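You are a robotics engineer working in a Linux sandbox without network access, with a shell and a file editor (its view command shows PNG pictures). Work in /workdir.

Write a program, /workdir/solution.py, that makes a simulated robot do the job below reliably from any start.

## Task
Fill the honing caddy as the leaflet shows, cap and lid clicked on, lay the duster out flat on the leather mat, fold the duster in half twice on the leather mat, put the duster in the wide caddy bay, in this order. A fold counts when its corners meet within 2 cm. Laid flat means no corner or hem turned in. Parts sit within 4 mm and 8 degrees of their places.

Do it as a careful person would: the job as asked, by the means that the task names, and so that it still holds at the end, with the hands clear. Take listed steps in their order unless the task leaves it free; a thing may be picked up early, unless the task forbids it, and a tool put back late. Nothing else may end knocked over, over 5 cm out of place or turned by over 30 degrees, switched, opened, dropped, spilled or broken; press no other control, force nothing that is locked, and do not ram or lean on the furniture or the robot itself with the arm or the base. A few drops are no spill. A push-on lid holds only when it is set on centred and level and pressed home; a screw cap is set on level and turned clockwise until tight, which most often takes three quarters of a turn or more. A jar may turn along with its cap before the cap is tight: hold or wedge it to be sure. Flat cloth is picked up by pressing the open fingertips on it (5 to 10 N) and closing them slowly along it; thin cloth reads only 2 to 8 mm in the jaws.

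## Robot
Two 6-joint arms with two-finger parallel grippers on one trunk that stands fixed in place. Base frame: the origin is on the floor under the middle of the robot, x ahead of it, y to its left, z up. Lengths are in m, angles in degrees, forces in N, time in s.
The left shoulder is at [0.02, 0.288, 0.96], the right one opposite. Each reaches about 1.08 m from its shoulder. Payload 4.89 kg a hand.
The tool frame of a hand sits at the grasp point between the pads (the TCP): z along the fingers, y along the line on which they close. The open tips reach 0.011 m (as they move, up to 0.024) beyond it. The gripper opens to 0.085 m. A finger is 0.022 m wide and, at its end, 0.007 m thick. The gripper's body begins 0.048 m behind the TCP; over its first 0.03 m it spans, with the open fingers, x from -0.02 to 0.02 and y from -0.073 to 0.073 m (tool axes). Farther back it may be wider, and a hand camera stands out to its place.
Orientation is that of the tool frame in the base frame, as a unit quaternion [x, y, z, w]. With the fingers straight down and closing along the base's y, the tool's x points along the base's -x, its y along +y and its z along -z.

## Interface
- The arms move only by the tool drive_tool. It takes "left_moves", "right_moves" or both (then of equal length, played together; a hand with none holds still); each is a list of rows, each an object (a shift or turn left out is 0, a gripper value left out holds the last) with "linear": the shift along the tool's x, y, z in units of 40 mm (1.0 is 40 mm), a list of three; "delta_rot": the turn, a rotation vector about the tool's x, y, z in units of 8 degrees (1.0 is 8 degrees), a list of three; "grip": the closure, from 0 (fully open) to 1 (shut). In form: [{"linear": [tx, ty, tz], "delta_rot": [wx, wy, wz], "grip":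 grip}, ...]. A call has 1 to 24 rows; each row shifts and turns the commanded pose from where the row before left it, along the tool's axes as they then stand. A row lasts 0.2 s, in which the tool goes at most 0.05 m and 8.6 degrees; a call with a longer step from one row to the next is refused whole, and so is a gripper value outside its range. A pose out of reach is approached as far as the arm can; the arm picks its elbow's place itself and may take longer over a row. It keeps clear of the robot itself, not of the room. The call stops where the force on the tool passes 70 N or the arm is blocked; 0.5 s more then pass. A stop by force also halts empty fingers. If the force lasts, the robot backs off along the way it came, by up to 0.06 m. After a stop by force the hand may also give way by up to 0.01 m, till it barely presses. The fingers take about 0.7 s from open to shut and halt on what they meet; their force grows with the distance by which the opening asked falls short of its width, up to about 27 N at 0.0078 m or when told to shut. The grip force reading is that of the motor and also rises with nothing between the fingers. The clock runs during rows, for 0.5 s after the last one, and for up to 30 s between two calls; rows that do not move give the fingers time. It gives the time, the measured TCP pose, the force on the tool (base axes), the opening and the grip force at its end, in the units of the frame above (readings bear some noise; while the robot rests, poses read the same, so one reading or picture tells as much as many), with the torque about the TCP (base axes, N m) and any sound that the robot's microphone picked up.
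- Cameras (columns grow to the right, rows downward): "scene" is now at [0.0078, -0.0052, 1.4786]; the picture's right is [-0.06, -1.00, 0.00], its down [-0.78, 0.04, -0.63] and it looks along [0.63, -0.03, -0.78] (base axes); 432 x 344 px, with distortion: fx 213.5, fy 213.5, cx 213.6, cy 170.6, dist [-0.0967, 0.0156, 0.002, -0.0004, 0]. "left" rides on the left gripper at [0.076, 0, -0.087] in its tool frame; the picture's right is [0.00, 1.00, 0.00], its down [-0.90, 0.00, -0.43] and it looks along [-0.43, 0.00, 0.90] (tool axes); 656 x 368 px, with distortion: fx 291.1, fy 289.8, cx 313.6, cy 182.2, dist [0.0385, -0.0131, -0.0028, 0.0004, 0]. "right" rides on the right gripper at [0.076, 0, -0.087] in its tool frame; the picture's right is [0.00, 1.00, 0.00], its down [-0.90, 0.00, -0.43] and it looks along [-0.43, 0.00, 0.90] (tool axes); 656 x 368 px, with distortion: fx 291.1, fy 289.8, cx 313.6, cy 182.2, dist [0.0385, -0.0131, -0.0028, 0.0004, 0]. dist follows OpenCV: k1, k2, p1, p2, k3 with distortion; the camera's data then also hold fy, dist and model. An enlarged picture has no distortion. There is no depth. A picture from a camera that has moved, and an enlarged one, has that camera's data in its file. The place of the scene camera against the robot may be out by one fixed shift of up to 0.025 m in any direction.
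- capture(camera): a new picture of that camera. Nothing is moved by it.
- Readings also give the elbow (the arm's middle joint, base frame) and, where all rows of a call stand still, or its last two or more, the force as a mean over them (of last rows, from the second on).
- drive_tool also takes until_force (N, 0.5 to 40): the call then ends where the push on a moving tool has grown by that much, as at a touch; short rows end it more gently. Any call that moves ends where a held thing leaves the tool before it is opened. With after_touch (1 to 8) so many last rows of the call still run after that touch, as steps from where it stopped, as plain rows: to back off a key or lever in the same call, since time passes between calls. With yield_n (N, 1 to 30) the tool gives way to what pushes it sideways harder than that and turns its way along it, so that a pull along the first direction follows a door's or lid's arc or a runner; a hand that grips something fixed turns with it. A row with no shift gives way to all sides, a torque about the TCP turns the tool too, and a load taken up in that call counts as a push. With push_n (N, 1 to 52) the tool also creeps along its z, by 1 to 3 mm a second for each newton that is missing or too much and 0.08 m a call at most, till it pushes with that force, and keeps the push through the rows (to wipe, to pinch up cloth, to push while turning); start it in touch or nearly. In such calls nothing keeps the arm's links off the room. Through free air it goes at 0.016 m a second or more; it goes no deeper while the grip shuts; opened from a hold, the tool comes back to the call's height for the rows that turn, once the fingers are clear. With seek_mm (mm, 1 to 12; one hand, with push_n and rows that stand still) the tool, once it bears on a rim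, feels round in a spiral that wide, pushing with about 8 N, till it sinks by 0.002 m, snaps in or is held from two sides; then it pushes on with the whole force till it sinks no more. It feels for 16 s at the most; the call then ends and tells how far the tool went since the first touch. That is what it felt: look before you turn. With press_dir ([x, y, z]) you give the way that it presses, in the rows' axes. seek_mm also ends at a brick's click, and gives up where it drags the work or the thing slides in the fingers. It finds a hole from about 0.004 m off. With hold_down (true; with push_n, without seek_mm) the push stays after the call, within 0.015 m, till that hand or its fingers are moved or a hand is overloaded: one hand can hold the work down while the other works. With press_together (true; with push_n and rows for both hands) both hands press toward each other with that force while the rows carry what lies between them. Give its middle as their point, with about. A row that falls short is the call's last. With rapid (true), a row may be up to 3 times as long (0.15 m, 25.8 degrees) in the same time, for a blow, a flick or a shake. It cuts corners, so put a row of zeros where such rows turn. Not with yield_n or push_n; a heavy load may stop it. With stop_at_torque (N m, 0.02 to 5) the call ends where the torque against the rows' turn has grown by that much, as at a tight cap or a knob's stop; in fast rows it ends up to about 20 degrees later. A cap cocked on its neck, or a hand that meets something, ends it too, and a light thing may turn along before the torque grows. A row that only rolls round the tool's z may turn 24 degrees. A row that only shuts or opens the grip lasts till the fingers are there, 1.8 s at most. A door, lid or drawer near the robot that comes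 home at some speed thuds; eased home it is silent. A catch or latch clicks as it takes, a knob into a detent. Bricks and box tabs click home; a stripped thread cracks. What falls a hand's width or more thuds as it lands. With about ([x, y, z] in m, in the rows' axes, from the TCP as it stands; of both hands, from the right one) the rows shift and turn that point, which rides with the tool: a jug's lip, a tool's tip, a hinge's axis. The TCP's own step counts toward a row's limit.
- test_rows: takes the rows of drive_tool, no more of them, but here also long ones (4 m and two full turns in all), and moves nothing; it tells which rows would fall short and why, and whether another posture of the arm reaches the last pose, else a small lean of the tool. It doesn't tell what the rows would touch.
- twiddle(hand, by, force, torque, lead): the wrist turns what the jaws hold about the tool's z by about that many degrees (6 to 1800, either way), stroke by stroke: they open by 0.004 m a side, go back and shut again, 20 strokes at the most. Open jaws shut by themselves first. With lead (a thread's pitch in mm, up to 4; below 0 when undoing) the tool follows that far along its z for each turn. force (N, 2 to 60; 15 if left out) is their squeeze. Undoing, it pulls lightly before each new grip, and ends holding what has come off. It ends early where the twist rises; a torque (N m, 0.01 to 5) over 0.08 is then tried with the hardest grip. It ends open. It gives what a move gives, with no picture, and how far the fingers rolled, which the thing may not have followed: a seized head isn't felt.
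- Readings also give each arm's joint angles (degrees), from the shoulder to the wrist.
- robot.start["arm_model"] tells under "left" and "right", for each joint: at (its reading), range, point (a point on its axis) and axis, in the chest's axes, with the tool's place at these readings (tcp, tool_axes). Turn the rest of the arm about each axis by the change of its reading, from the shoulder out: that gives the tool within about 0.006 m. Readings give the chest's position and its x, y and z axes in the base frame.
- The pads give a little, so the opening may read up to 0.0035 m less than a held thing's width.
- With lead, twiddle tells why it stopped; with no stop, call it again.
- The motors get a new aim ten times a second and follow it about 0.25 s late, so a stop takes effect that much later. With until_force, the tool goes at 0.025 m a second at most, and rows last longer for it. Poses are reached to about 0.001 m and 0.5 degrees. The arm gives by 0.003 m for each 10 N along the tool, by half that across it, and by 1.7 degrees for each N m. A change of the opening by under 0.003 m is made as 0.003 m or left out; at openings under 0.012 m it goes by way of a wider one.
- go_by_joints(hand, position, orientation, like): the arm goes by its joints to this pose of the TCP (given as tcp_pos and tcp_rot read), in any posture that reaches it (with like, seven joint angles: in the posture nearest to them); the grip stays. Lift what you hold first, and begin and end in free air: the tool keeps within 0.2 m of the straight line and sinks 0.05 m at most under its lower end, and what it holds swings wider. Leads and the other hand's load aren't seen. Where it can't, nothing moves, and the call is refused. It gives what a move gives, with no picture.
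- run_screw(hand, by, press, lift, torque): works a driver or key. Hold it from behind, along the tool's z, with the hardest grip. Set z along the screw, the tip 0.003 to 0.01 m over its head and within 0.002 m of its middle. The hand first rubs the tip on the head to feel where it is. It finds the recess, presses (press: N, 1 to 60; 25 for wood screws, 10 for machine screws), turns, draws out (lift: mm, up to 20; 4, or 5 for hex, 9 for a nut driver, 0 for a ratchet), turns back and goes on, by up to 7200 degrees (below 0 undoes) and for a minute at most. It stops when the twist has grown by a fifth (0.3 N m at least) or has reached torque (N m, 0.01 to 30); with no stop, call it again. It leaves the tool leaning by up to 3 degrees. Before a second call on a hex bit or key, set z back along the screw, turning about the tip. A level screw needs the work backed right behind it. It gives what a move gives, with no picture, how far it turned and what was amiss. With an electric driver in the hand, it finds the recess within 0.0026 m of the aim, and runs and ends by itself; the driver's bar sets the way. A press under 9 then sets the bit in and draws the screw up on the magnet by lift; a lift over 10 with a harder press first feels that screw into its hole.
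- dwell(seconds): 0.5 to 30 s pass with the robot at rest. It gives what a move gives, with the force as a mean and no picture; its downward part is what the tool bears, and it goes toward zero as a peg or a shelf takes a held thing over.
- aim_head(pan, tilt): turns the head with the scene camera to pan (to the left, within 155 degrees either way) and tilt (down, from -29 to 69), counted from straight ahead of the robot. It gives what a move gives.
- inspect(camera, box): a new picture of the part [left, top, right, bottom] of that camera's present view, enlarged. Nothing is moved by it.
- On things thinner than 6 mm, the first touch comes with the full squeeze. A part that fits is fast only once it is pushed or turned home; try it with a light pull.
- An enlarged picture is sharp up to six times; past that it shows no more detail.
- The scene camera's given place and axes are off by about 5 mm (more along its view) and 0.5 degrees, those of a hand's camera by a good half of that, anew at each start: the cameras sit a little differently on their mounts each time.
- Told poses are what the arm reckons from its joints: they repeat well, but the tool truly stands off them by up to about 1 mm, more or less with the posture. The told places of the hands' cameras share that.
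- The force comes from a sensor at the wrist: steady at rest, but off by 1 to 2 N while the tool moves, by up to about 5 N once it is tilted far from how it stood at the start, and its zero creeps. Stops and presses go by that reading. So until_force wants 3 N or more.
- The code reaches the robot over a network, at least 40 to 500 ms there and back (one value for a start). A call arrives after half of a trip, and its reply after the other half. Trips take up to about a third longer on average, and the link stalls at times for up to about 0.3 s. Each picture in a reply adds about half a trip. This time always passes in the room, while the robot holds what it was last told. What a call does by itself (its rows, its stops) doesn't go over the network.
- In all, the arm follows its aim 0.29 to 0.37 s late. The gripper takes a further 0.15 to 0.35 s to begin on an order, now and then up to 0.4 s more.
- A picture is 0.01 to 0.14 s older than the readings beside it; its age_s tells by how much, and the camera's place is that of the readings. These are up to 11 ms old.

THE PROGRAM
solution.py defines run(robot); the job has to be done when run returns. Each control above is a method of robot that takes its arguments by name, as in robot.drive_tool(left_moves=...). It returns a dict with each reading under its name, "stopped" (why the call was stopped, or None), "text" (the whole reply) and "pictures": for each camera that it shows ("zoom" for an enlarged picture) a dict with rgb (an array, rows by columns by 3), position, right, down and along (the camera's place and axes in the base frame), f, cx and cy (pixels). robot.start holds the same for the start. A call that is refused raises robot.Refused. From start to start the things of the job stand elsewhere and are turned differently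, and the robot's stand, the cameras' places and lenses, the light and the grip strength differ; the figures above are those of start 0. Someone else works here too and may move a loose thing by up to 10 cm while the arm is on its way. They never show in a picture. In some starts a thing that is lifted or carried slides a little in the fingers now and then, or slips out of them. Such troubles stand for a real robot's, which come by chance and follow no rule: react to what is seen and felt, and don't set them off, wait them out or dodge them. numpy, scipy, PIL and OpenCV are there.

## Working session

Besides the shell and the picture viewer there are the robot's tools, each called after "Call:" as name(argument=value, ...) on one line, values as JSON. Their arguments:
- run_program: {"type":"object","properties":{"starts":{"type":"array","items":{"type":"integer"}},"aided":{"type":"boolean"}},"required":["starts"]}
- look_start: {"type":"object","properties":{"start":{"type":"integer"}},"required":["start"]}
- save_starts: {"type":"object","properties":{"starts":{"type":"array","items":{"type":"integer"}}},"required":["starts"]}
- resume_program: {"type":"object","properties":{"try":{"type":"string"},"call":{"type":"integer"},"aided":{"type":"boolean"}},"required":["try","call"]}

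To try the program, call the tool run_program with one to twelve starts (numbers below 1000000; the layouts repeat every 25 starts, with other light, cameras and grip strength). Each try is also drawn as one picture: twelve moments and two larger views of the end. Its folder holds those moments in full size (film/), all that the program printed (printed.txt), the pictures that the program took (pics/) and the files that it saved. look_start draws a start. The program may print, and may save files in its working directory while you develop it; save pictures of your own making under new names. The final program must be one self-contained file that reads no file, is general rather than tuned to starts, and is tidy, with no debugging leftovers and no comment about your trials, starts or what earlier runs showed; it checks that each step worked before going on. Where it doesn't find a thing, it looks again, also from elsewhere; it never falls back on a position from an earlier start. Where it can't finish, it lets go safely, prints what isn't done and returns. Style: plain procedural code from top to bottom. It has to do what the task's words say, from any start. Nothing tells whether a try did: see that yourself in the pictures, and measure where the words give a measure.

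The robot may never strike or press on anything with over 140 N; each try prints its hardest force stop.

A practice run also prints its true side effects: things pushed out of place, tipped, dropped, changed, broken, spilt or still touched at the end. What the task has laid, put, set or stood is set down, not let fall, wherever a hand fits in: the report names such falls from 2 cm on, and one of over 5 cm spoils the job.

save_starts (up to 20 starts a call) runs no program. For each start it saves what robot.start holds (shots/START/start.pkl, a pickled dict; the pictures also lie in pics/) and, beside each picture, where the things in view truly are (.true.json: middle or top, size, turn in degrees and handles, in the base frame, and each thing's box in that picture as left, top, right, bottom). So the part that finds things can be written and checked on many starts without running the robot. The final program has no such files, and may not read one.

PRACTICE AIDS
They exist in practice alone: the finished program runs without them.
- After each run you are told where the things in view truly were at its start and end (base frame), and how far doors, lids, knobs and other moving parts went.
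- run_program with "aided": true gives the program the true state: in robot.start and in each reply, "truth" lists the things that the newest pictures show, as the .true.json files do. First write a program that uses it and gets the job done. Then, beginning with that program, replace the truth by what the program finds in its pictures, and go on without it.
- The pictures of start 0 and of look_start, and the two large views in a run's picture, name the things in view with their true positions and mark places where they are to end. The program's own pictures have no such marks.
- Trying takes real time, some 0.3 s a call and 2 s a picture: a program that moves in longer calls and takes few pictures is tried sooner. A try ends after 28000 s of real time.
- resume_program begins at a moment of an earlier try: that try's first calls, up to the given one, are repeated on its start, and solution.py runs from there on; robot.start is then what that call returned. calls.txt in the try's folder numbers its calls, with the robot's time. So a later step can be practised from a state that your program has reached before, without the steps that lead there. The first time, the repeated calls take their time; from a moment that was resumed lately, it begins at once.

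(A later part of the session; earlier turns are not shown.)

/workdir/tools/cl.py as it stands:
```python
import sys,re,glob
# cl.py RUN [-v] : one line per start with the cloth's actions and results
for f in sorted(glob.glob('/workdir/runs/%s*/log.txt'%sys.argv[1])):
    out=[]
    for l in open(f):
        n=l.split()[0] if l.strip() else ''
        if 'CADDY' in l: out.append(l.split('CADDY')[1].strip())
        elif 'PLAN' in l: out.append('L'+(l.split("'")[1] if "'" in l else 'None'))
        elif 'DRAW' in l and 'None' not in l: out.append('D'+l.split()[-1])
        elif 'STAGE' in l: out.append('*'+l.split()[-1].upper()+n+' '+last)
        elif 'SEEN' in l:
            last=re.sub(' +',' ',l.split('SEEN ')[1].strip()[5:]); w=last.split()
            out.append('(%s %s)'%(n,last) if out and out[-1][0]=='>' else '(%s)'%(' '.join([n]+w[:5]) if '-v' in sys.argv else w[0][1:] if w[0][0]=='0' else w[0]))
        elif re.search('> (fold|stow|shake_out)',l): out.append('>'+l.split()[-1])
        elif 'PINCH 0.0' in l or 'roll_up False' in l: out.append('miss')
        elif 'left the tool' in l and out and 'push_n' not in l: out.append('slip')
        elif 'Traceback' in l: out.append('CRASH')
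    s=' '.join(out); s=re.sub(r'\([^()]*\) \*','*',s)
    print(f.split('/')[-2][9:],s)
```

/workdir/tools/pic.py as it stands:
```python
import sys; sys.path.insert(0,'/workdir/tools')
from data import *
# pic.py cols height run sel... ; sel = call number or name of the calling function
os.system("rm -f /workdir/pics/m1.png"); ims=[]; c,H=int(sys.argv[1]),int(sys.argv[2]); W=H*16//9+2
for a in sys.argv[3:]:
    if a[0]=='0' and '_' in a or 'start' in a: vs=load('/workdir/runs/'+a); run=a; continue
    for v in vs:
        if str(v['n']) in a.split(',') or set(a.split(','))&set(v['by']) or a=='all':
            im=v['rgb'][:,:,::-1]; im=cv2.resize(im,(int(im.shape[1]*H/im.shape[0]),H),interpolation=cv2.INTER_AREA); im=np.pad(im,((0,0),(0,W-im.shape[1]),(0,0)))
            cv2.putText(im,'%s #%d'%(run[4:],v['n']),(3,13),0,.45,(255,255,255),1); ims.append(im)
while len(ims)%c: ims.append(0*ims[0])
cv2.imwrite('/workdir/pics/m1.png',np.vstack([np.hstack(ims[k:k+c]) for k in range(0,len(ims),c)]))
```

```bash
cd /workdir; python tools/cl.py 057; python tools/f2.py 057; grep -H VAR runs/057*/log.txt
```

```text
122 False real 42 (.40) L-1 (.69) L+1 (.86) D-u108 (1.01) D+u78 *FLAT#99 1.04 247/2 248/3 249/4 247/3 XY [248 246 247 245 349 348] 3D 349 >fold_once *ONCE#123 0.51 122/2 249/7 123/6 245/4 XY [246 3 249 1 249 246] 3D 248 >fold_again slip *TWICE#146 0.26 121/3 127/5 127/7 122/4 XY [0 8 6 2 8 2] 3D 10 >stow *BAY#169 0.25 120/2 122/5 125/6 121/8 XY [1 3 6 4 3 5] 3D 11 (.26) >shake_out (#190 0.37 283/58 150/54 222/9 63/8 XY [ 68 158 178 71 216 86] 3D 215) L+1 (.53) L-1 (.51) L-1 (.53) L-1 (.48) L+1 (.80) D-u123 (.91)
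123 False real 41 (.34) L-1 (.53) L-1 (.66) L+1 (.98) D-u37 *FLAT#112 1.01 248/5 241/4 241/7 249/7 XY [243 241 240 238 344 335] 3D 344 >fold_once *ONCE#133 0.51 122/4 250/9 122/6 242/5 XY [ 4 243 5 241 246 238] 3D 246 >fold_again *TWICE#156 0.25 123/2 122/5 123/5 119/3 XY [12 10 1 6 6 9] 3D 12 >stow (#179 0.33 116/19 233/17 105/28 139/34 XY [173 46 198 104 219 161] 3D 218) L-1 (.34) L+1 (.46) L-1 (.42) L+1 (.44) L+1 (.50)
124 
125 False real 44 (.38) L+1 (.56) L+1 (.88) D-u57 *FLAT#88 1.00 245/6 241/7 246/7 245/4 XY [245 241 239 243 343 342] 3D 343 >fold_once *ONCE#112 0.51 121/4 254/8 122/8 245/10 XY [245 6 245 4 249 240] 3D 248 >fold_again *TWICE#135 0.25 123/7 125/9 131/9 112/6 XY [10 7 16 10 12 18] 3D 17 >stow *BAY#158 0.25 119/12 125/7 122/11 124/7 XY [34 9 19 9 26 28] 3D 33 (.26) >shake_out (#177 0.27 152/32 124/21 150/22 111/13 XY [78 20 90 14 96 75] 3D 96) L-1 slip (.22) >shake_out (#220 0.39 143/34 165/34 280/37 112/21 XY [170 111 152 40 116 187] 3D 186) L+1 (.42) L-1 miss (.37) L-1 (.62)
126 False real 33 (.37) L+1 (.45) L+1 (.75) D-v78 (.84) L-1 (.87) D-v107 (.96) L+1 (.99) D-u94 (1.01) D+u64 (1.03) DS295:7 *FLAT#190 1.02 245/3 250/3 242/8 247/7 XY [240 239 245 243 339 345] 3D 345 >fold_once *ONCE#214 0.50 121/6 254/9 121/6 237/17 XY [244 4 246 4 248 241] 3D 247 >fold_again (#237 0.25 121/3 120/11 134/20 118/6 XY [35 1 37 6 35 37] 3D 37) >shake_out (#253 0.29 145/20 102/11 173/23 129/35 XY [152 44 123 13 134 144] 3D 152) L+1 miss (.26) >shake_out (#288 0.38 276/56 199/56 207/25 66/3 XY [115 210 214 109 284 6] 3D 284) L+1 (.61) L-1 (.88) L+1 (.86)
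127 False real 43 (.30) L-1 (.37) L+1 (.62) L+1 (.77) D+v96 (.96) D+u24 (.99) D-v42 (1.00) D-v40 (1.00) D+u15 (1.01) L-1 (.89) D+u77 (.99) D-u43 (1.02) D-v13 (1.02) D-u42 (1.00) D+u49 (1.01) D-u50 (1.01) D-v64 (1.01) L+1 (.79) D-u123 (.97) D-v82 (.99) L+1 (.78) D-u133 (.98) D+v62 (1.00) D+u64 (1.03) D-v52 (1.03) D-v27 (1.02) D+u18 *FLAT#422 1.02 250/4 246/4 249/5 240/3 XY [245 247 240 246 346 346] 3D 346 >fold_once *ONCE#442 0.51 122/2 250/5 121/6 242/7 XY [243 6 248 3 250 242] 3D 249 >fold_again *TWICE#465 0.26 125/3 126/3 123/5 119/2 XY [ 8 1 10 3 9 9] 3D 18 >stow (#488 0.25 124/4 129/9 119/17 114/2 XY [13 3 39 44 13 42] 3D 43)
128 False real 38 (.38) L+1 (.48) L+1 (.92) D-u92 (.95) D+u78 *FLAT#100 1.02 247/7 247/4 243/3 246/7 XY [235 245 246 244 343 343] 3D 343 >fold_once *ONCE#124 0.51 121/6 249/6 122/5 246/2 XY [239 6 246 1 245 240] 3D 246 >fold_again slip *TWICE#147 0.26 123/5 126/15 131/11 117/3 XY [12 4 10 6 16 8] 3D 16 >stow (#170 0.27 123/5 132/22 152/29 117/12 XY [33 6 11 28 36 12] 3D 36) >shake_out (#187 0.34 219/11 62/5 235/26 116/18 XY [200 25 209 38 213 193] 3D 213) L-1 (.30) L+1 (.21) >shake_out (#259 0.45 333/82 218/82 237/18 44/7 XY [ 70 75 204 207 10 277] 3D 277) L+1 (.54) L-1 (.67)
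129 False real 39 (.36) L+1 (.69) L-1 (.80) D+u106 (.92) D+v95 (.94) D+v102 (1.00) D-v31 (1.00) D+u39 (1.00) D-u30 *FLAT#144 1.01 242/10 243/4 247/4 247/6 XY [240 246 247 240 342 346] 3D 346 >fold_once *ONCE#167 0.51 120/4 246/7 124/4 244/3 XY [242 0 247 5 242 247] 3D 246 >fold_again *TWICE#190 0.25 121/4 118/7 126/9 119/12 XY [12 1 1 12 12 1] 3D 12 >stow *BAY#213 0.26 125/7 123/6 121/9 127/2 XY [14 9 12 15 23 10] 3D 22 (.27) >shake_out (#232 0.33 217/33 120/23 181/10 90/8 XY [123 47 136 32 167 94] 3D 167) L-1 (.25) >shake_out (#279 0.29 213/19 133/11 225/28 32/4 XY [206 12 184 48 217 173] 3D 217) L-1 (.34) L+1 (.37) L-1 (.34)
130 False real 45 (.32) L-1 (.73) D+u153 (.92) D+v117 (.97) D-u15 (1.01) L+1 (.98) D-v52 (1.01) D+v65 *FLAT#136 1.03 245/3 248/2 247/4 249/2 XY [246 244 248 249 351 347] 3D 351 >fold_once *ONCE#156 0.52 122/2 252/3 123/5 247/2 XY [246 4 248 2 250 245] 3D 249 >fold_again *TWICE#179 0.25 123/5 129/7 121/14 116/4 XY [13 11 10 3 9 16] 3D 16 >stow *BAY#202 0.25 125/2 118/3 116/11 123/2 XY [ 5 3 9 14 6 12] 3D 13 (.26) >shake_out (#221 0.27 243/31 97/24 204/31 64/10 XY [218 14 218 9 225 212] 3D 225) L+1 (.26) >shake_out (#263 0.21 181/14 60/19 209/29 80/22 XY [165 13 106 83 176 93] 3D 176) L-1 (.29) >shake_out (#308 0.38 229/68 94/17 203/11 147/36 XY [172 127 112 104 56 136] 3D 171) L-1 (.37)
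131 False real 44 (.43) L-1 (.69) L+1 (.78) D-v123 (.91) D-u92 (.98) D+v67 (.95) D+v35 (.96) L+1 (.90) D-u98 (1.00) D+u64 *FLAT#173 1.02 245/3 248/2 248/5 245/3 XY [245 243 248 244 348 345] 3D 348 >fold_once *ONCE#197 0.51 121/4 249/4 123/4 247/3 XY [ 2 245 3 244 247 242] 3D 246 >fold_again (#220 0.26 119/4 123/15 134/18 126/12 XY [19 14 2 4 5 15] 3D 19) >shake_out (#237 0.20 230/71 33/8 193/45 104/36 XY [ 15 177 16 180 190 168] 3D 190) L-1 (.21) >shake_out (#281 0.24 204/32 77/5 215/32 77/17 XY [ 11 215 26 197 223 189] 3D 223) L-1 (.22) >shake_out miss (.22) LNone >shake_out (#332 0.24 219/30 84/11 211/23 54/4 XY [ 22 166 80 222 145 242] 3D 242) L-1 (.25)
132 False real 43 (.38) L-1 (.77) D+u117 (.93) D+v128 (.98) DS282:17 (.83) L+1 (.89) D+v36 (.98) D-v73 (1.01) D+u22 (.99) D+v39 (1.00) D-v84 (.99) D+v67 (1.02) D-v65 (1.00) D+u40 (1.01) D-u35 (1.01) L-1 (.96) D+u64 (1.00) DS288:11 (1.01) DS203:8 *FLAT#281 1.00 242/3 245/5 244/10 243/9 XY [244 243 235 241 343 338] 3D 343 >fold_once *ONCE#305 0.51 122/3 251/5 123/3 243/3 XY [245 2 234 13 243 236] 3D 245 >fold_again *TWICE#328 0.26 124/4 129/10 122/7 120/3 XY [ 6 11 11 12 6 11] 3D 15 >stow *BAY#351 0.26 119/5 128/7 120/5 130/2 XY [ 2 10 40 36 12 38] 3D 39 (.26) >shake_out (#372 0.30 211/12 69/2 254/16 93/26 XY [186 43 190 22 210 164] 3D 211) L-1 (.41) L+1 (.40)
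133 False real 45 (.42) L+1 (.49) L-1 slip (.66) L+1 (.86) D-u110 (1.00) D+u58 *FLAT#126 1.03 247/4 247/4 248/8 245/7 XY [240 242 244 242 344 341] 3D 344 >fold_once *ONCE#148 0.52 122/5 256/7 125/8 245/10 XY [244 4 243 6 248 240] 3D 247 >fold_again slip *TWICE#171 0.26 125/3 122/4 124/8 125/5 XY [4 1 4 6 5 5] 3D 10 >stow *BAY#194 0.26 122/4 122/5 122/10 128/4 XY [22 21 27 7 29 26] 3D 28 (.27) >shake_out (#215 0.22 75/12 224/42 109/19 156/27 XY [168 170 26 37 24 145] 3D 174) L-1 slip (.30) L+1 (.28) >shake_out (#288 0.16 65/12 135/29 100/12 118/16 XY [31 77 47 63 49 74] 3D 76)
057_start122 #99
   F1 [1,0,-1]       [2,-3,-1]     
   fold_a seen   [54,123,4]       [1,-1,0]       [6,-5,7]       [0,0,9]        max 10
   stow   held   [53,128,4]       [2,-6,0]       [2,6,7]        [0,7,6]        max 14
   stow   hangs  [331,-68,50]     [-4,-15,-3]    [5,12,5]       [-7,9,2]       max 29
   stow   half   [332,-56,9]      [-6,-8,-1]     [-2,20,2]      [3,-2,8]       max 28
   stow   down   [332,-78,10]     [-3,-3,-1]     [1,2,10]       [2,-1,9]       max 12
   stow   seen   [332,-78,10]     [-3,-3,-1]     [0,3,9]        [2,0,8]        max 12
   stow   seen   [332,-78,10]     [-3,-3,-1]     [0,3,9]        [2,0,8]        max 12
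   stow   down   [90,-20,4]       [-54,-46,19]   [-230,35,26]   [-56,38,19]    max 234
   stow   seen   [90,-20,4]       [-54,-46,19]   [-213,35,1]    [-55,39,20]    max 215
057_start123 #112
   F1 [0,5,-8]       [1,4,0]       
   fold_a seen   [52,120,12]      [0,2,-6]       [2,-8,-4]      [-5,2,-1]      max 12
   stow   held   [52,122,10]      [0,0,-5]       [0,-5,-1]      [-6,2,0]       max 9
   stow   hangs  [198,-61,9]      [154,-149,57]  [154,-95,68]   [88,75,14]     max 237
   stow   half   [222,-59,9]      [134,-131,4]   [139,-103,8]   [75,69,33]     max 210
   stow   down   [220,-48,9]      [106,-163,13]  [106,-115,20]  [90,53,16]     max 216
   stow   seen   [220,-46,9]      [108,-166,12]  [107,-120,17]  [90,52,17]     max 218
057_start125 #88
   F1 [5,-5,1]       [2,-4,-2]     
   fold_a seen   [48,118,5]       [7,-4,0]       [11,4,7]       [8,14,0]       max 18
   stow   held   [53,119,5]       [2,-5,0]       [15,6,1]       [15,11,0]      max 20
   stow   hangs  [340,-147,56]    [-2,1,3]       [17,-13,16]    [4,-13,4]      max 26
   stow   half   [350,-140,13]    [-1,6,-2]      [21,-17,2]     [21,-11,-3]    max 32
   stow   down   [346,-140,10]    [-1,8,0]       [-11,-23,3]    [-3,-19,0]     max 32
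   stow   seen   [347,-140,10]    [-2,9,0]       [-10,-24,3]    [-2,-19,0]     max 34
   stow   seen   [347,-140,10]    [-2,9,0]       [-10,-24,3]    [-2,-19,0]     max 34
   stow   down   [17,21,7]        [-9,-17,1]     [-78,-53,17]   [-84,-41,19]   max 95
   stow   seen   [17,21,7]        [-9,-17,1]     [-78,-54,16]   [-80,-41,18]   max 96
057_start126 #190
   F1 [2,-4,-1]      [-4,-2,0]     
   fold_a seen   [65,98,11]       [-1,-1,-2]     [-31,16,0]     [-30,22,-6]    max 37
   fold_a seen   [-14,36,5]       [13,-42,0]     [-133,-1,15]   [-123,7,14]    max 152
057_start127 #422
   F1 [3,-2,-2]      [-1,-6,-4]    
   fold_a seen   [54,122,7]       [3,0,-3]       [-3,-8,13]     [-3,-7,10]     max 18
   stow   held   [50,131,4]       [7,-9,0]       [-2,-4,13]     [-2,-3,12]     max 16
   stow   hangs  [534,-42,51]     [-3,-14,1]     [2,19,14]      [1,11,7]       max 35
   stow   half   [525,-25,9]      [-11,-5,21]    [1,19,5]       [-8,16,2]      max 31
   stow   down   [527,-43,11]     [4,-40,-2]     [13,-4,9]      [13,-3,9]      max 40
   stow   seen   [526,-41,11]     [7,-43,-2]     [13,-4,9]      [13,-1,9]      max 43
057_start128 #100
   F1 [0,-5,0]       [0,1,-2]      
   fold_a seen   [54,125,3]       [0,-4,0]       [8,-13,4]      [7,-7,1]       max 15
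   stow   held   [53,127,3]       [2,-5,0]       [15,-15,0]     [7,0,0]        max 21
   stow   hangs  [364,-71,50]     [-5,-9,3]      [16,-5,29]     [-1,2,1]       max 33
   stow   half   [357,-52,8]      [-1,-9,0]      [11,-14,3]     [2,2,0]        max 18
   stow   down   [359,-72,9]      [-2,-7,-1]     [24,-30,-1]    [9,-4,-1]      max 38
   stow   seen   [359,-72,9]      [-2,-6,-1]     [24,-26,-1]    [10,-2,-1]     max 35
   stow   down   [46,-66,12]      [-9,24,0]      [-176,80,15]   [-178,92,23]   max 201
   stow   seen   [47,-65,12]      [-10,23,0]     [-210,34,18]   [-197,70,28]   max 213
057_start129 #144
   F1 [0,0,-1]       [1,5,-1]      
   fold_a seen   [56,121,4]       [-1,-1,-1]     [4,-13,0]      [1,-1,1]       max 13
   stow   held   [52,126,3]       [3,-5,0]       [3,-5,2]       [1,3,1]        max 8
   stow   hangs  [321,-193,47]    [-1,0,4]       [21,-8,20]     [15,-5,2]      max 30
   stow   half   [376,-179,8]     [-17,-4,0]     [6,-13,12]     [5,-8,0]       max 27
   stow   down   [357,-194,8]     [-9,-2,0]      [-20,-11,0]    [-5,-10,0]     max 22
   stow   seen   [357,-194,8]     [-9,-2,0]      [-19,-12,0]    [-4,-11,0]     max 22
   stow   seen   [357,-194,8]     [-9,-2,0]      [-19,-12,0]    [-4,-11,0]     max 22
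   stow   down   [65,19,9]        [-33,-35,-1]   [-149,-81,16]  [-124,-58,18]  max 170
   stow   seen   [65,19,9]        [-32,-34,-1]   [-145,-82,8]   [-122,-60,16]  max 166
057_start130 #136
   F1 [1,-2,-1]      [1,-4,-1]     
   fold_a seen   [55,126,5]       [2,-3,0]       [-8,-5,3]      [-11,5,4]      max 15
   stow   held   [54,130,4]       [2,-6,0]       [-13,4,4]      [-10,8,4]      max 18
   stow   hangs  [344,-69,44]     [-14,-2,3]     [-9,4,8]       [-6,6,1]       max 14
   stow   half   [338,-48,9]      [-10,-11,-1]   [-8,7,1]       [-5,5,0]       max 18
   stow   down   [342,-73,9]      [-12,-5,0]     [-7,1,5]       [-4,5,5]       max 13
   stow   seen   [342,-71,9]      [-12,-7,0]     [-6,0,4]       [-4,3,5]       max 13
   stow   seen   [342,-71,9]      [-12,-7,0]     [-6,0,4]       [-4,3,5]       max 13
   stow   down   [53,-54,24]      [-8,0,-1]      [-193,74,10]   [-188,88,5]    max 207
   stow   seen   [53,-54,24]      [-8,-2,-1]     [-205,91,9]    [-194,100,-7]  max 224
057_start131 #173
   F1 [2,3,-1]       [1,1,0]       
   fold_a seen   [55,123,6]       [2,1,-1]       [11,-11,-2]    [-3,3,1]       max 20
   fold_a seen   [5,-32,4]        [4,-16,0]      [-161,48,23]   [-169,61,20]   max 190
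057_start132 #281
   F1 [-9,-9,-6]     [1,2,-2]      
   fold_a seen   [53,121,18]      [-9,-8,-6]     [1,-6,2]       [-6,3,4]       max 15
   stow   held   [51,130,8]       [2,-7,0]       [3,-6,6]       [-4,2,6]       max 12
   stow   hangs  [352,-80,48]     [-13,-6,4]     [3,8,20]       [-2,7,4]       max 26
   stow   half   [345,-39,8]      [-24,-22,0]    [-2,-3,2]      [-5,13,0]      max 39
   stow   down   [364,-76,8]      [-37,-2,4]     [3,-16,2]      [0,-2,4]       max 42
   stow   seen   [363,-75,8]      [-36,-3,4]     [3,-11,2]      [1,-1,4]       max 39
   stow   seen   [363,-75,8]      [-36,-3,4]     [3,-11,2]      [1,-1,4]       max 39
   stow   down   [69,4,10]        [-21,5,2]      [-195,-9,8]    [-187,8,12]    max 195
   stow   seen   [69,4,10]        [-21,5,2]      [-209,-27,18]  [-185,9,16]    max 211
057_start133 #126
   F1 [1,-3,0]       [4,-4,-14]    
   fold_a seen   [54,118,5]       [0,-1,-1]      [3,-3,9]       [3,2,0]        max 10
   stow   held   [51,127,4]       [3,-9,0]       [3,1,1]        [1,5,0]        max 14
   stow   hangs  [339,-63,52]     [-10,-12,1]    [9,14,11]      [5,1,1]        max 33
   stow   half   [332,-53,9]      [4,-26,0]      [6,32,5]       [2,21,0]       max 58
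   stow   down   [319,-68,23]     [17,-13,-14]   [29,4,-3]      [25,11,-7]     max 29
   stow   seen   [320,-67,22]     [16,-14,-13]   [28,5,-1]      [25,11,-5]     max 28
   stow   seen   [320,-67,22]     [16,-14,-13]   [28,5,-1]      [25,11,-5]     max 28
   stow   down   [-142,-2,32]     [153,72,-19]   [15,-10,5]     [18,7,-8]      max 170
   stow   seen   [-144,3,41]      [157,66,-29]   [13,-20,19]    [21,16,-2]     max 174
runs/057_start122/log.txt:#146 VAR 0.04 end 0
runs/057_start123/log.txt:#156 VAR 0.017 end 1
runs/057_start125/log.txt:#135 VAR 0.04 end 1
runs/057_start127/log.txt:#465 VAR 0.028 end 1
runs/057_start128/log.txt:#147 VAR 0.04 end 0
runs/057_start129/log.txt:#190 VAR 0.017 end 1
runs/057_start130/log.txt:#179 VAR 0.028 end 0
runs/057_start132/log.txt:#328 VAR 0.017 end 0
runs/057_start133/log.txt:#171 VAR 0.028 end 1
```

```bash
cd /workdir; cat tools/step.py; python tools/step.py 057 stow 0.13 250 8
```

```text
import sys; sys.path.insert(0,'/workdir/tools')
from maps import *
# step.py RUN act R px cols [starts]: true-colour top views before and after each such step
run,act,R,px,cols=sys.argv[1],sys.argv[2],float(sys.argv[3])/1000,int(sys.argv[4]),int(sys.argv[5]); M=maps(run); V={}
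def top(m,which=-1):
    if m['start'] not in V: V.clear(); V[m['start']]=load('/workdir/runs/%s_start%d'%(run,m['start']))
    v=[v for v in V[m['start']] if v['n']<=m['n']][which]; c=m['c']; mid=(c['rim'].min(0)+c['rim'].max(0))/2
    g=np.linspace(-R,R,px); grid=mid+flat(np.dstack(np.meshgrid(g,-g)))
    im=sample(v['rgb'].astype(np.float32),project(v,apply(m['job']['bench'],grid))); im=np.ascontiguousarray(np.clip(im*200/np.percentile(im[...,0],80),0,255).astype(np.uint8)[:,:,::-1])
    for j,p in enumerate(m['own']):
        q=((p-mid)[:2]*[1,-1]/R/2+.5)*px; cv2.circle(im,tuple(q.astype(int)),3,[(0,0,255),(255,0,0),(0,160,0),(0,0,0)][j],-1)
    cv2.putText(im,'%d #%d'%(m['start'],m['n']),(2,11),0,.4,(255,255,255),1); return im
ims=[]
for a,b in zip(M,M[1:]):
    if b['act'].startswith(act) and (len(sys.argv)<7 or str(b['start']) in sys.argv[6:] or '-a' in sys.argv[6:] and len(sys.argv)==7): ims+=[top(b)] if '-a' in sys.argv else [top(a),top(b)]
sheet(ims,cols)Traceback (most recent call last):
  File "/workdir/tools/step.py", line 4, in <module>
    run,act,R,px,cols=sys.argv[1],sys.argv[2],float(sys.argv[3])/1000,int(sys.argv[4]),int(sys.argv[5]); M=maps(run); V={}
                                                                                                           ~~~~^^^^^
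  File "/workdir/tools/maps.py", line 24, in maps
    def maps(run): return [m for m in pickle.load(open('/tmp/maps_%s.pkl'%run,'rb')) if m['c']]
                                                  ~~~~^^^^^^^^^^^^^^^^^^^^^^^^^^^^^
FileNotFoundError: [Errno 2] No such file or directory: '/tmp/maps_057.pkl'
```

```bash
cd /workdir; cut -c1-220 runs/057_start124/log.txt | head -60; cat src/g_survey.py
```

```text
#0 > get_to_know
#0  > find_bench
#1   . 2.6 {} l9 [ 329.8  360.  1029.7] F[ 0.6 -0.5 -0.3] g85.0/0.0 r9 [ 449.2 -599.5 1049.8] F[-0.4 -0.1 -0.1] g85.0/0.1 
#2  < find_bench True 
#2  > survey
#3   . 4.1 {} r1 [ 449.5 -600.  1049.7] F[-0.4  0.1 -0.3] g85.0/0.0 
#4   . 7.2 {'rapid': True} r11 [ 553.    -1.5 1142.5] F[-0.1 -0.6  0.2] g85.0/0.0 
#6   . 9.4 {'rapid': True} r5 [ 709.8 -156.7 1140.6] F[ 0.1 -0.4  0. ] g85.0/0.0 
#8   . 11.6 {'rapid': True} r5 [ 826.1 -326.3 1134.3] F[ 0.1 -0.2 -0.3] g85.0/0.1 
#10   . 13.8 {'rapid': True} r5 [ 897.5 -470.9 1105.6] F[0.  0.9 0. ] g85.0/0.0 
#11  < survey ok 
#11  > find_caddy
#11  < find_caddy False 
#11  > survey
#12   . 15.5 {} r1 [ 897.6 -470.8 1105.7] F[-0.1  0.8  0.1] g85.0/0.0 
#13   . 18.4 {'rapid': True} r10 [ 515.1  -38.7 1130.7] F[ 0.2 -0.2  0. ] g85.0/0.0 
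#15   . 20.5 {'rapid': True} r5 [ 672.6 -194.1 1131.8] F[0.1 0.1 0. ] g85.0/0.1 
#17   . 22.7 {'rapid': True} r5 [ 832.5 -357.6 1131.1] F[ 0.  -0.2 -0.1] g85.0/0.2 
#19   . 24.8 {'rapid': True} r5 [ 911.8 -508.7 1109.2] F[0.  0.5 0.7] g85.0/0.0 
#20  < survey ok 
#20  > find_caddy
#20  < find_caddy False 
#20  > survey
#21   . 26.5 {} r1 [ 911.7 -508.6 1109.1] F[-0.1  0.6  0.5] g85.0/0.0 
#22   . 29.4 {'rapid': True} r10 [ 594.    39.5 1143.2] F[ 0.3 -0.5  0.3] g85.0/0.1 
#24   . 31.5 {'rapid': True} r5 [ 706.5 -135.2 1142.2] F[ 0.2 -0.3  0.1] g85.0/0.0 
#26   . 33.7 {'rapid': True} r5 [ 817.9 -294.5 1133.3] F[-0.3 -0.1  0.1] g85.0/0.1 
#28   . 35.7 {'rapid': True} r4 [ 875.6 -433.6 1093.4] F[0.1 0.5 0.4] g85.0/0.1 
#29  < survey ok 
#29  > find_caddy
#29  < find_caddy False 
#29 < get_to_know False 


# ---------------------------------------------------------------- looking round

REST = {"left": pose((0.33, 0.36, 1.03), tool_axes(-UP, (-1, 0, 0))),
        "right": pose((0.45, -0.6, 1.05), tool_axes(-UP, (-1, 0, 0)))}


def set_bench(job, mat, toward):
    """The mat lies square on the bench, which runs from it toward this bearing."""
    job["things"]["mat"] = job["bench"] = pose(mat[:3, 3], turn(UP, toward + wrap(bearing(mat[:, 0]) - toward, 90)))


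def find_bench(job):
    """Finds the mat with the head's camera, and the side of it on which the caddy stands."""
    drive(job, {hand: [T] for hand, T in REST.items()})
    pan, tilt = job["now"]["head pan, tilt"]
    beside = np.array([(u, v, 0.02) for u in np.arange(0.18, 0.6, 0.01) for v in np.arange(-0.3, 0.05, 0.01)])
    for aside, down in ((0, 0), (20, 0), (-20, 0), (0, -15)):
        if aside or down:
            note(job, job["robot"].aim_head(pan=pan + aside, tilt=tilt + down))
        view = look(job, "scene")
        job["head"] = view["told"]
        mat = search(job, [view], "mat")
        if mat is not None:
            sides = [mat @ pose(axes=turn(UP, angle)) for angle in (0, 90, 180, 270)]
            wood = [sample(mask(view, "wood"), project(view, apply(side, beside))).mean() for side in sides]
            if max(wood) > 0.25:
                set_bench(job, mat, bearing(sides[np.argmax(wood)][:, 0]))
                return True
    return False


def survey(job, places=(0, 0.22, 0.45, 0.68), slant=0.2):
    """Pictures of the bench top from above."""
    heap, bench = job["heap"], job["bench"]
    drive(job, {"right": [shifted(tcp(job, "right"), max(0.0, bench[2, 3] + 0.15 - tcp(job, "right")[2, 3]) * UP)]})
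    job["heap"] = [block(bench, FREE_TOP[0], np.array(FREE_TOP[1]) + 0.11 * UP)]
    views = [go_and_look(job, "right", apply(bench, box_corners((u, -0.18, 0.02), (0.24, 0.22, 0.02))), 0.49,
                         slant * bench[:3, 1] - UP) for u in places]
    job["heap"] = heap
    return [view for view in views if view]


def move_caddy(job, caddy):
    """Notes a new pose of the caddy, and of all that sits in it."""
    move = caddy @ inverse(job["things"].setdefault("caddy", caddy))
    job["things"].update({name: move @ job["things"][name] for name in job["seated"]}, caddy=caddy)


def find_caddy(job, views):
    caddy = search(job, views, "caddy", hunch=job["things"].get("caddy"))
    if caddy is None:
        return False
    caddy, count = max((caddy_by_dots(job, view, caddy @ pose(axes=turn(UP, end)), [0.01, 0.01, 0, 0, 0, 2], 0.011)
                        for view in views for end in (0, 180)), key=lambda found: found[1])
    found = count >= (2 if job["seated"] else 3)
    if found:
        move_caddy(job, caddy)
    return found


def cloth_patch(view):
    """The largest patch of the duster's colour in the picture."""
    yellow = cv2.morphologyEx(mask(view, "yellow"), cv2.MORPH_OPEN, np.ones((3, 3)))
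    patches, count = ndimage.label(cv2.morphologyEx(yellow, cv2.MORPH_CLOSE, np.ones((5, 5))))
    return ndimage.binary_fill_holes(patches == 1 + np.argmax(np.bincount(patches.ravel(), minlength=2)[1:]))


def note_heap(job, view):
    """Notes the room that the duster takes, strip by strip."""
    pixels = np.argwhere(cloth_patch(view))[::3, ::-1]
    points = apply(inverse(job["bench"]), on_level(view, pixels, job["bench"][2, 3] + 0.012))
    job["cloth near"] = points
    strips = [points[points[:, 1] // 0.03 == k] for k in np.unique(points[:, 1] // 0.03)]
    job["heap"] = [block(job["bench"], [*strip.min(0)[:2], 0], [*strip.max(0)[:2], 0.05]) for strip in strips]


def find_parts(job, views, fallen=()):
    """Looks for every part that isn't seated yet; those that may have fallen also in other ways and places."""
    loose = [name for name in SEATS if name not in job["seated"]]
    for name in loose:
        T, match, seen = fit(job, views, name, job["things"][name], LYING, 0.005) if name in job["things"] else (None, 0, 1)
        if match > 0.8:
            job["things"][name] = T
        elif seen > 0.5:
            job["things"].pop(name, None)
    level = job["bench"][2, 3]
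    for name in loose:
        if name not in job["things"]:
            T = None if name in fallen else search(job, views, name)
            if T is None:
                T = search(job, views, name, ways_to_lie(name), [level, level + 0.008, level + 0.03])
            if T is not None:
                job["things"][name] = T


def get_to_know(job):
    """Finds the bench, the caddy and the parts, and how the right hand's camera sits."""
    if not find_bench(job):
        return False
    along, back = job["bench"][:3, 0], job["bench"][:3, 1]
    for slant in (0.2, 0.35, 0.05):
        views = survey(job, slant=slant)
        if not find_caddy(job, views):
            continue
        dots = apply(job["things"]["caddy"], box_corners(DOTS.mean(0) + [-0.02, -0.015, 0], (0.075, 0.075, 0)))
        near = [go_and_look(job, "right", dots, 0.27, sight - UP, side)
                for sight, side in ((0.6 * back, -back), (0.6 * along, -along), (-0.1 * back, back - 0.3 * along))]
        error, caddy = calibrate(job, views, [view for view in near if view])
        job["mount error"]["right"], job["things"]["caddy"] = error, caddy
        views = [dict(view, pose=view["told"] @ error) for view in views]
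        rough = shifted(job["bench"], (caddy[2, 3] - job["bench"][2, 3]) * UP)
        rough = fit(job, views, "mat", rough, [0.03, 0.03, 0, 0, 0, 3], 0.05)[0]
        mat = search(job, views, "mat", levels=[caddy[2, 3]], hunch=rough)
        if mat is not None:
            set_bench(job, mat, bearing(along))
            note_heap(job, views[0])
            find_parts(job, views)
            if all(name in job["things"] for name in SEATS):
                return True
    return bool(job["heap"])
```

```bash
cd /workdir; python tools/maps.py 057 >/dev/null; python tools/step.py 057 stow 110 270 6; cp pics/m1.png pics/m2.png; cat src/d_colour.py; cat tools/data.py; python tools/pic.py 3 330 057_start124 0:6
```

```text
# ---------------------------------------------------------------- colours

# Ranges of hue, depth of colour and brightness, all counted from the bench's own paint.
COLOURS = {
    "grey": (33, 100, 0.07, 0.27, -2.0, 0.25),
    "white": (-5, 52, 0.07, 0.27, -0.15, 2.0),
    "orange": (-44, -22, 0.53, 1.2, -1.1, 1.0),
    "red": (-14, 15, 0.65, 3.0, -2.0, 1.0),
    "blue": (98, 140, 0.28, 2.0, -1.5, 0.6),
    "green": (-178, -135, 0.18, 1.0, -2.0, 0.2),
    "paste": (-142, -100, 0.22, 1.0, -2.0, 0.5),
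    "label": (-142, -70, 0.09, 0.35, -1.5, 1.0),
    "steel": (-12, 110, 0.065, 0.3, -2.0, 2.0),
    "yellow": (-88, -52, 0.42, 3.0, -3.0, 1.2),
    "wood": (-56, -31, 0.25, 1.0, -3.0, 1.0),
    "leather": (-31, -5, 0.24, 0.7, -1.6, 0.0),
}
GLARE = (25, 0.15, 1.0)
PALETTE = np.array([(0, 0, 0), (0.43, -0.19, -0.6), (0.345, -0.335, 0)])


def tints(rgb):
    levels = np.log(cv2.GaussianBlur(rgb.astype(np.float32), (0, 0), 1.0) + 4)
    return np.dstack([levels[..., 0] - levels[..., 1], levels[..., 2] - levels[..., 1], levels.mean(2)])


def bench_paint(rgb):
    """The tint of the green bench top in a picture that also shows the mat and the caddy."""
    tint = tints(rgb).reshape(-1, 3)
    low, cell = np.array([-0.5, -0.9, 2.4]), np.array([0.015, 0.015, 0.1])
    counts = np.histogramdd((tint - low) / cell, [np.arange(size) - 0.5 for size in (90, 80, 36)])[0]
    counts = np.log(ndimage.gaussian_filter(counts, 1.0) + 0.1)
    paints = np.mgrid[-0.35:0.15:0.01, -0.35:0.15:0.01, 3.6:5.3:0.1].reshape(3, -1).T
    merit = sum(ndimage.map_coordinates(counts, ((paints + offset - low) / cell).T, order=1) for offset in PALETTE)
    paint = paints[np.argmax(merit)]
    for _ in range(3):
        paint = np.median(tint[np.all(np.abs(tint - paint) < (0.04, 0.04, 0.5), axis=1)], axis=0)
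    return paint


def mask(view, colour):
    """1 where the picture has this colour, or one of these colours, and 0 elsewhere."""
    if "hues" not in view:
        tint = tints(view["rgb"]) - view["paint"].astype(np.float32)
        view["hues"] = np.dstack([np.degrees(np.arctan2(tint[..., 1], tint[..., 0])),
                                  np.hypot(tint[..., 0], tint[..., 1]), tint[..., 2]])
        view["hues"][view["rgb"].min(2) > 225] = GLARE
    if colour not in view:
        ranges = [np.array(COLOURS[name], float) for name in colour.split()]
        view[colour] = np.any([cv2.inRange(view["hues"], r[::2].copy(), r[1::2].copy()) for r in ranges], axis=0).astype(np.float32)
    return view[colour]


def sample(image, pixels):
    flat = np.asarray(pixels, np.float32).reshape(-1, np.shape(pixels)[-2], 2)
    values = [cv2.remap(image, flat[k:k + 30000], None, cv2.INTER_LINEAR) for k in range(0, len(flat), 30000)]
    return np.concatenate(values).reshape(np.shape(pixels)[:-1] + image.shape[2:])
import glob,pickle,cv2,numpy as np,sys,os
def lib(pattern='src/[a-y]_*.py'):
    g={}
    for f in sorted(glob.glob('/workdir/'+pattern)): exec(compile(open(f).read(),f,'exec'),g)
    return g
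def load(run):
    vs=[]
    with open(run+'/views.pkl','rb') as f:
        while True:
            try: vs.append(pickle.load(f))
            except EOFError: break
    fs=sorted(glob.glob(run+'/pics/*zoom.png'),key=lambda p:int(os.path.basename(p).split('_')[0]))
    fs=fs[-len(vs):] if len(fs)>len(vs) else fs
    for v,p in zip(vs,fs): v['rgb']=cv2.imread(p)[:,:,::-1].copy(); v['file']=p
    return vs
RUNS=['/workdir/runs/014_start%d'%s for s in (3,4,7,8,9,10,11,13,17,19,21,24)]
OLD=['/workdir/runs/011_start%d'%s for s in (1,2,5,6)]
np.set_printoptions(suppress=True,precision=3,linewidth=170)Traceback (most recent call last):
  File "/workdir/tools/pic.py", line 12, in <module>
    cv2.imwrite('/workdir/pics/m1.png',np.vstack([np.hstack(ims[k:k+c]) for k in range(0,len(ims),c)]))
                                       ~~~~~~~~~^^^^^^^^^^^^^^^^^^^^^^^^^^^^^^^^^^^^^^^^^^^^^^^^^^^^^^
    return _nx.concatenate(arrs, 0, dtype=dtype, casting=casting)
           ~~~~~~~~~~~~~~~^^^^^^^^^^^^^^^^^^^^^^^^^^^^^^^^^^^^^^^
ValueError: need at least one array to concatenate
```

View /workdir/pics/m2.png

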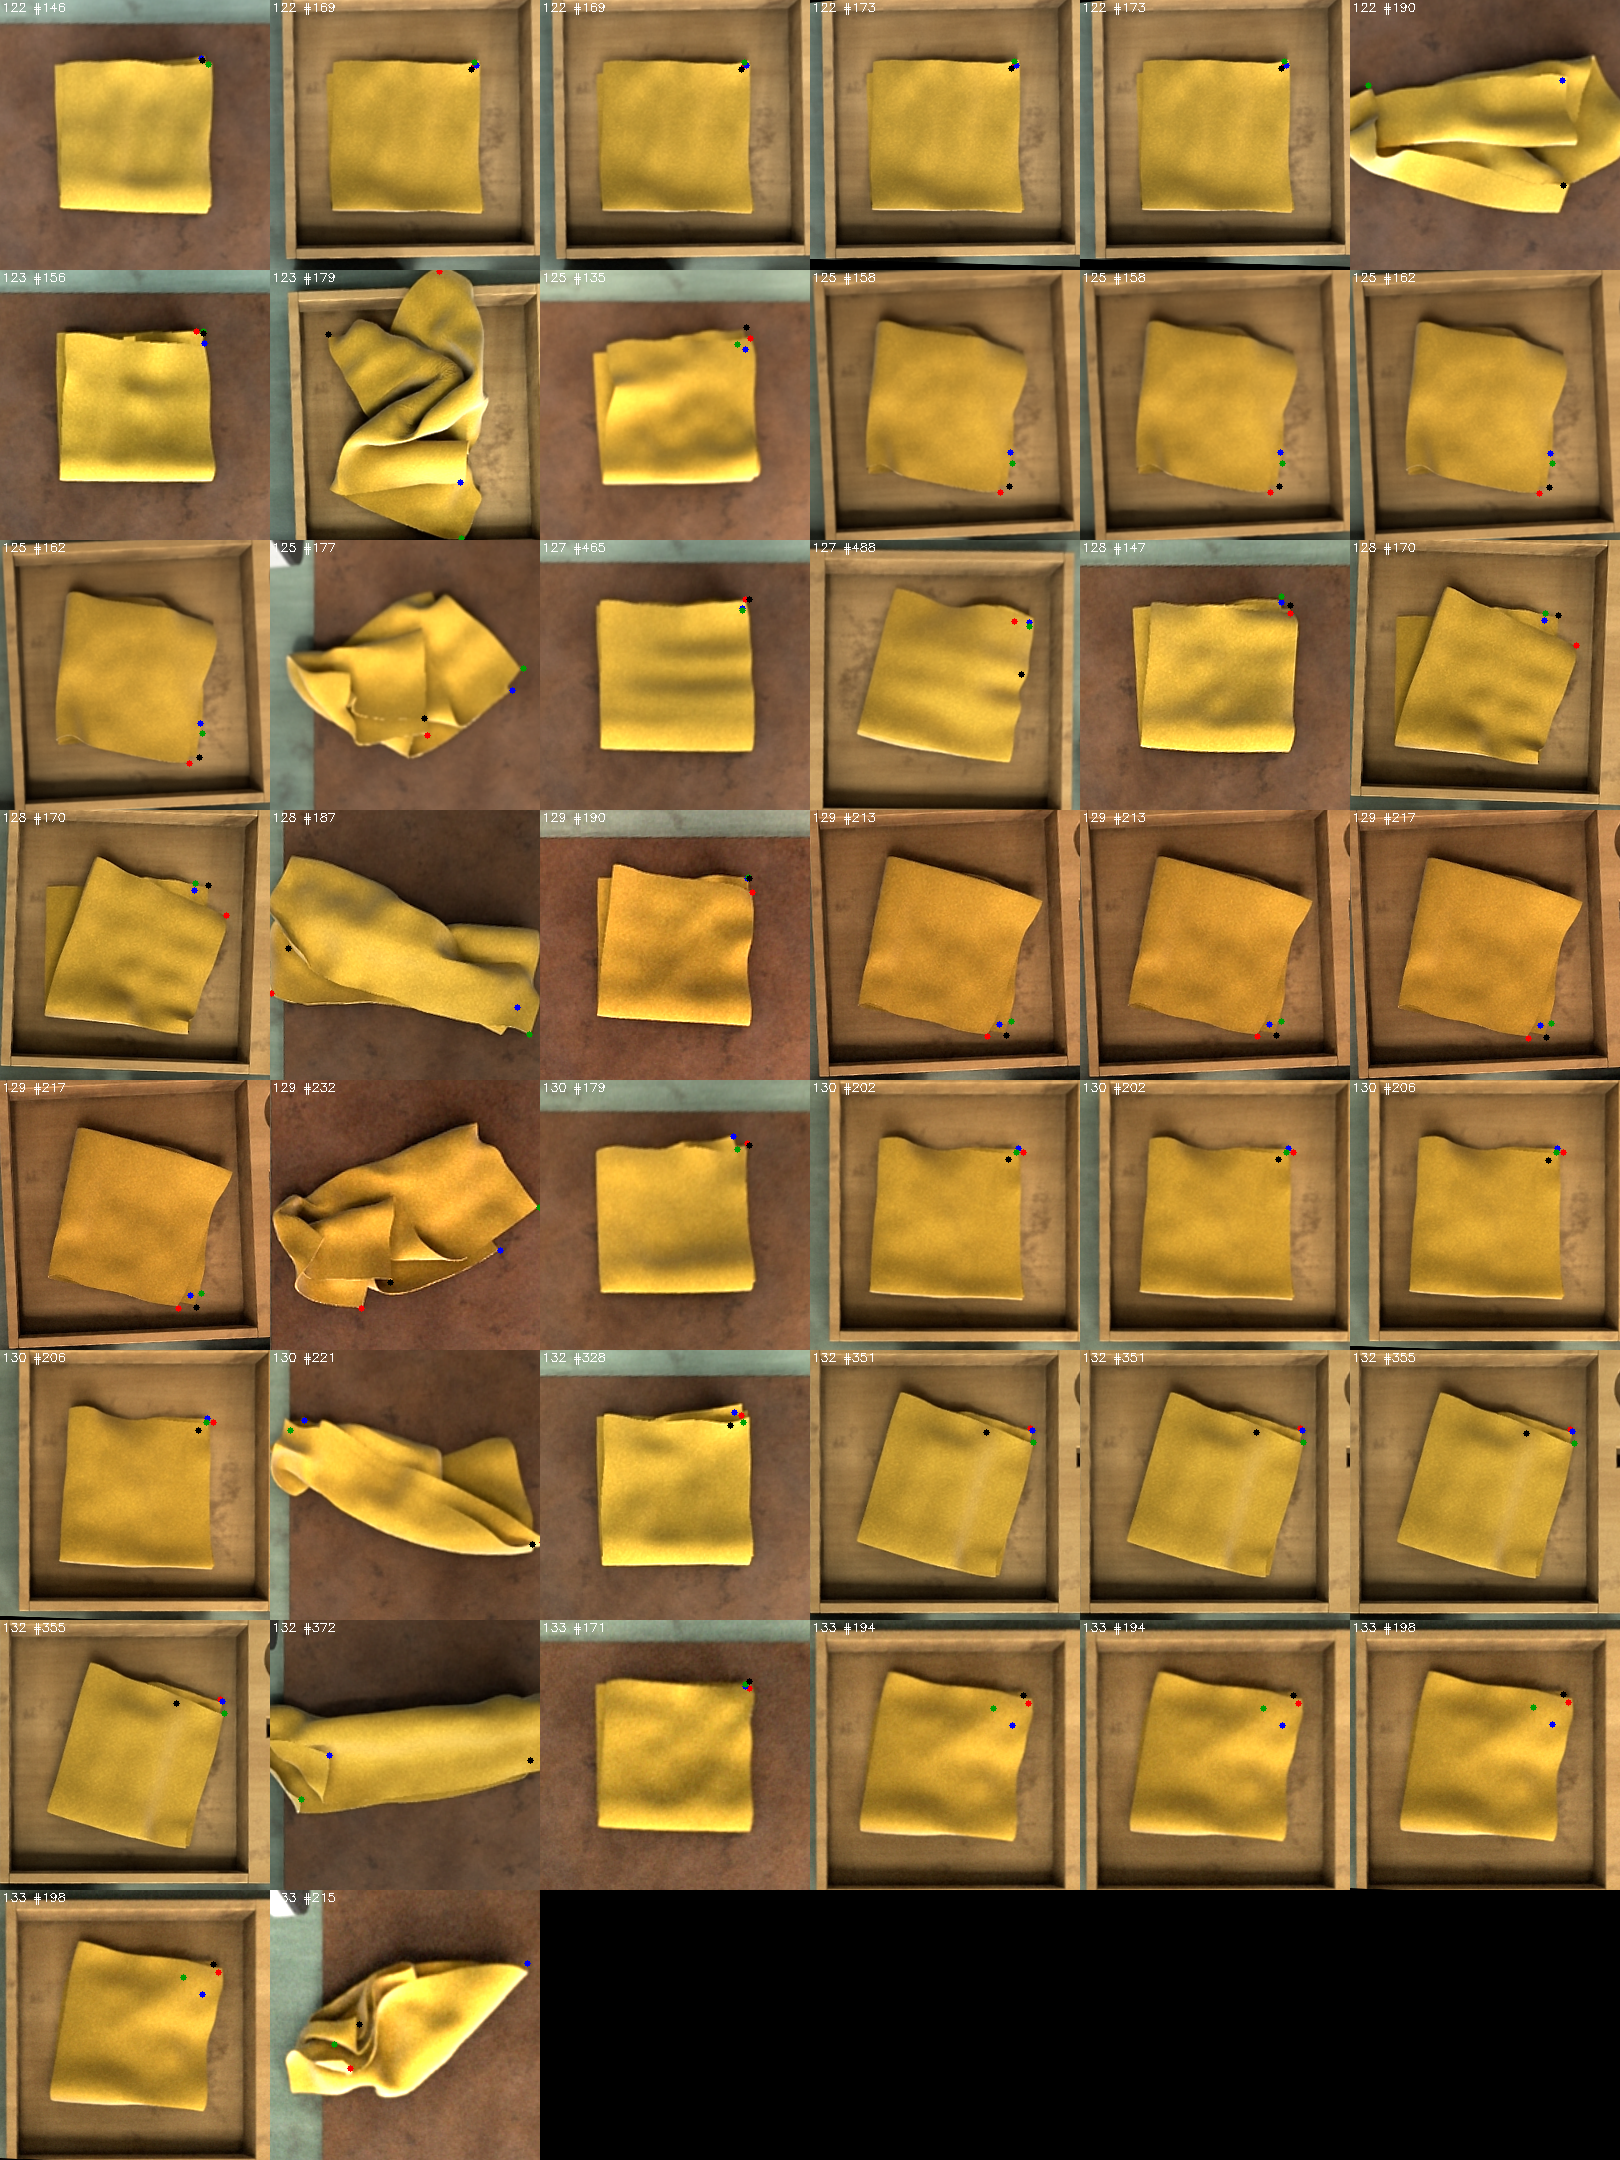

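View /workdir/pics/m1.png

```text
The path /workdir/pics/m1.png does not exist. Please provide a valid path.
```

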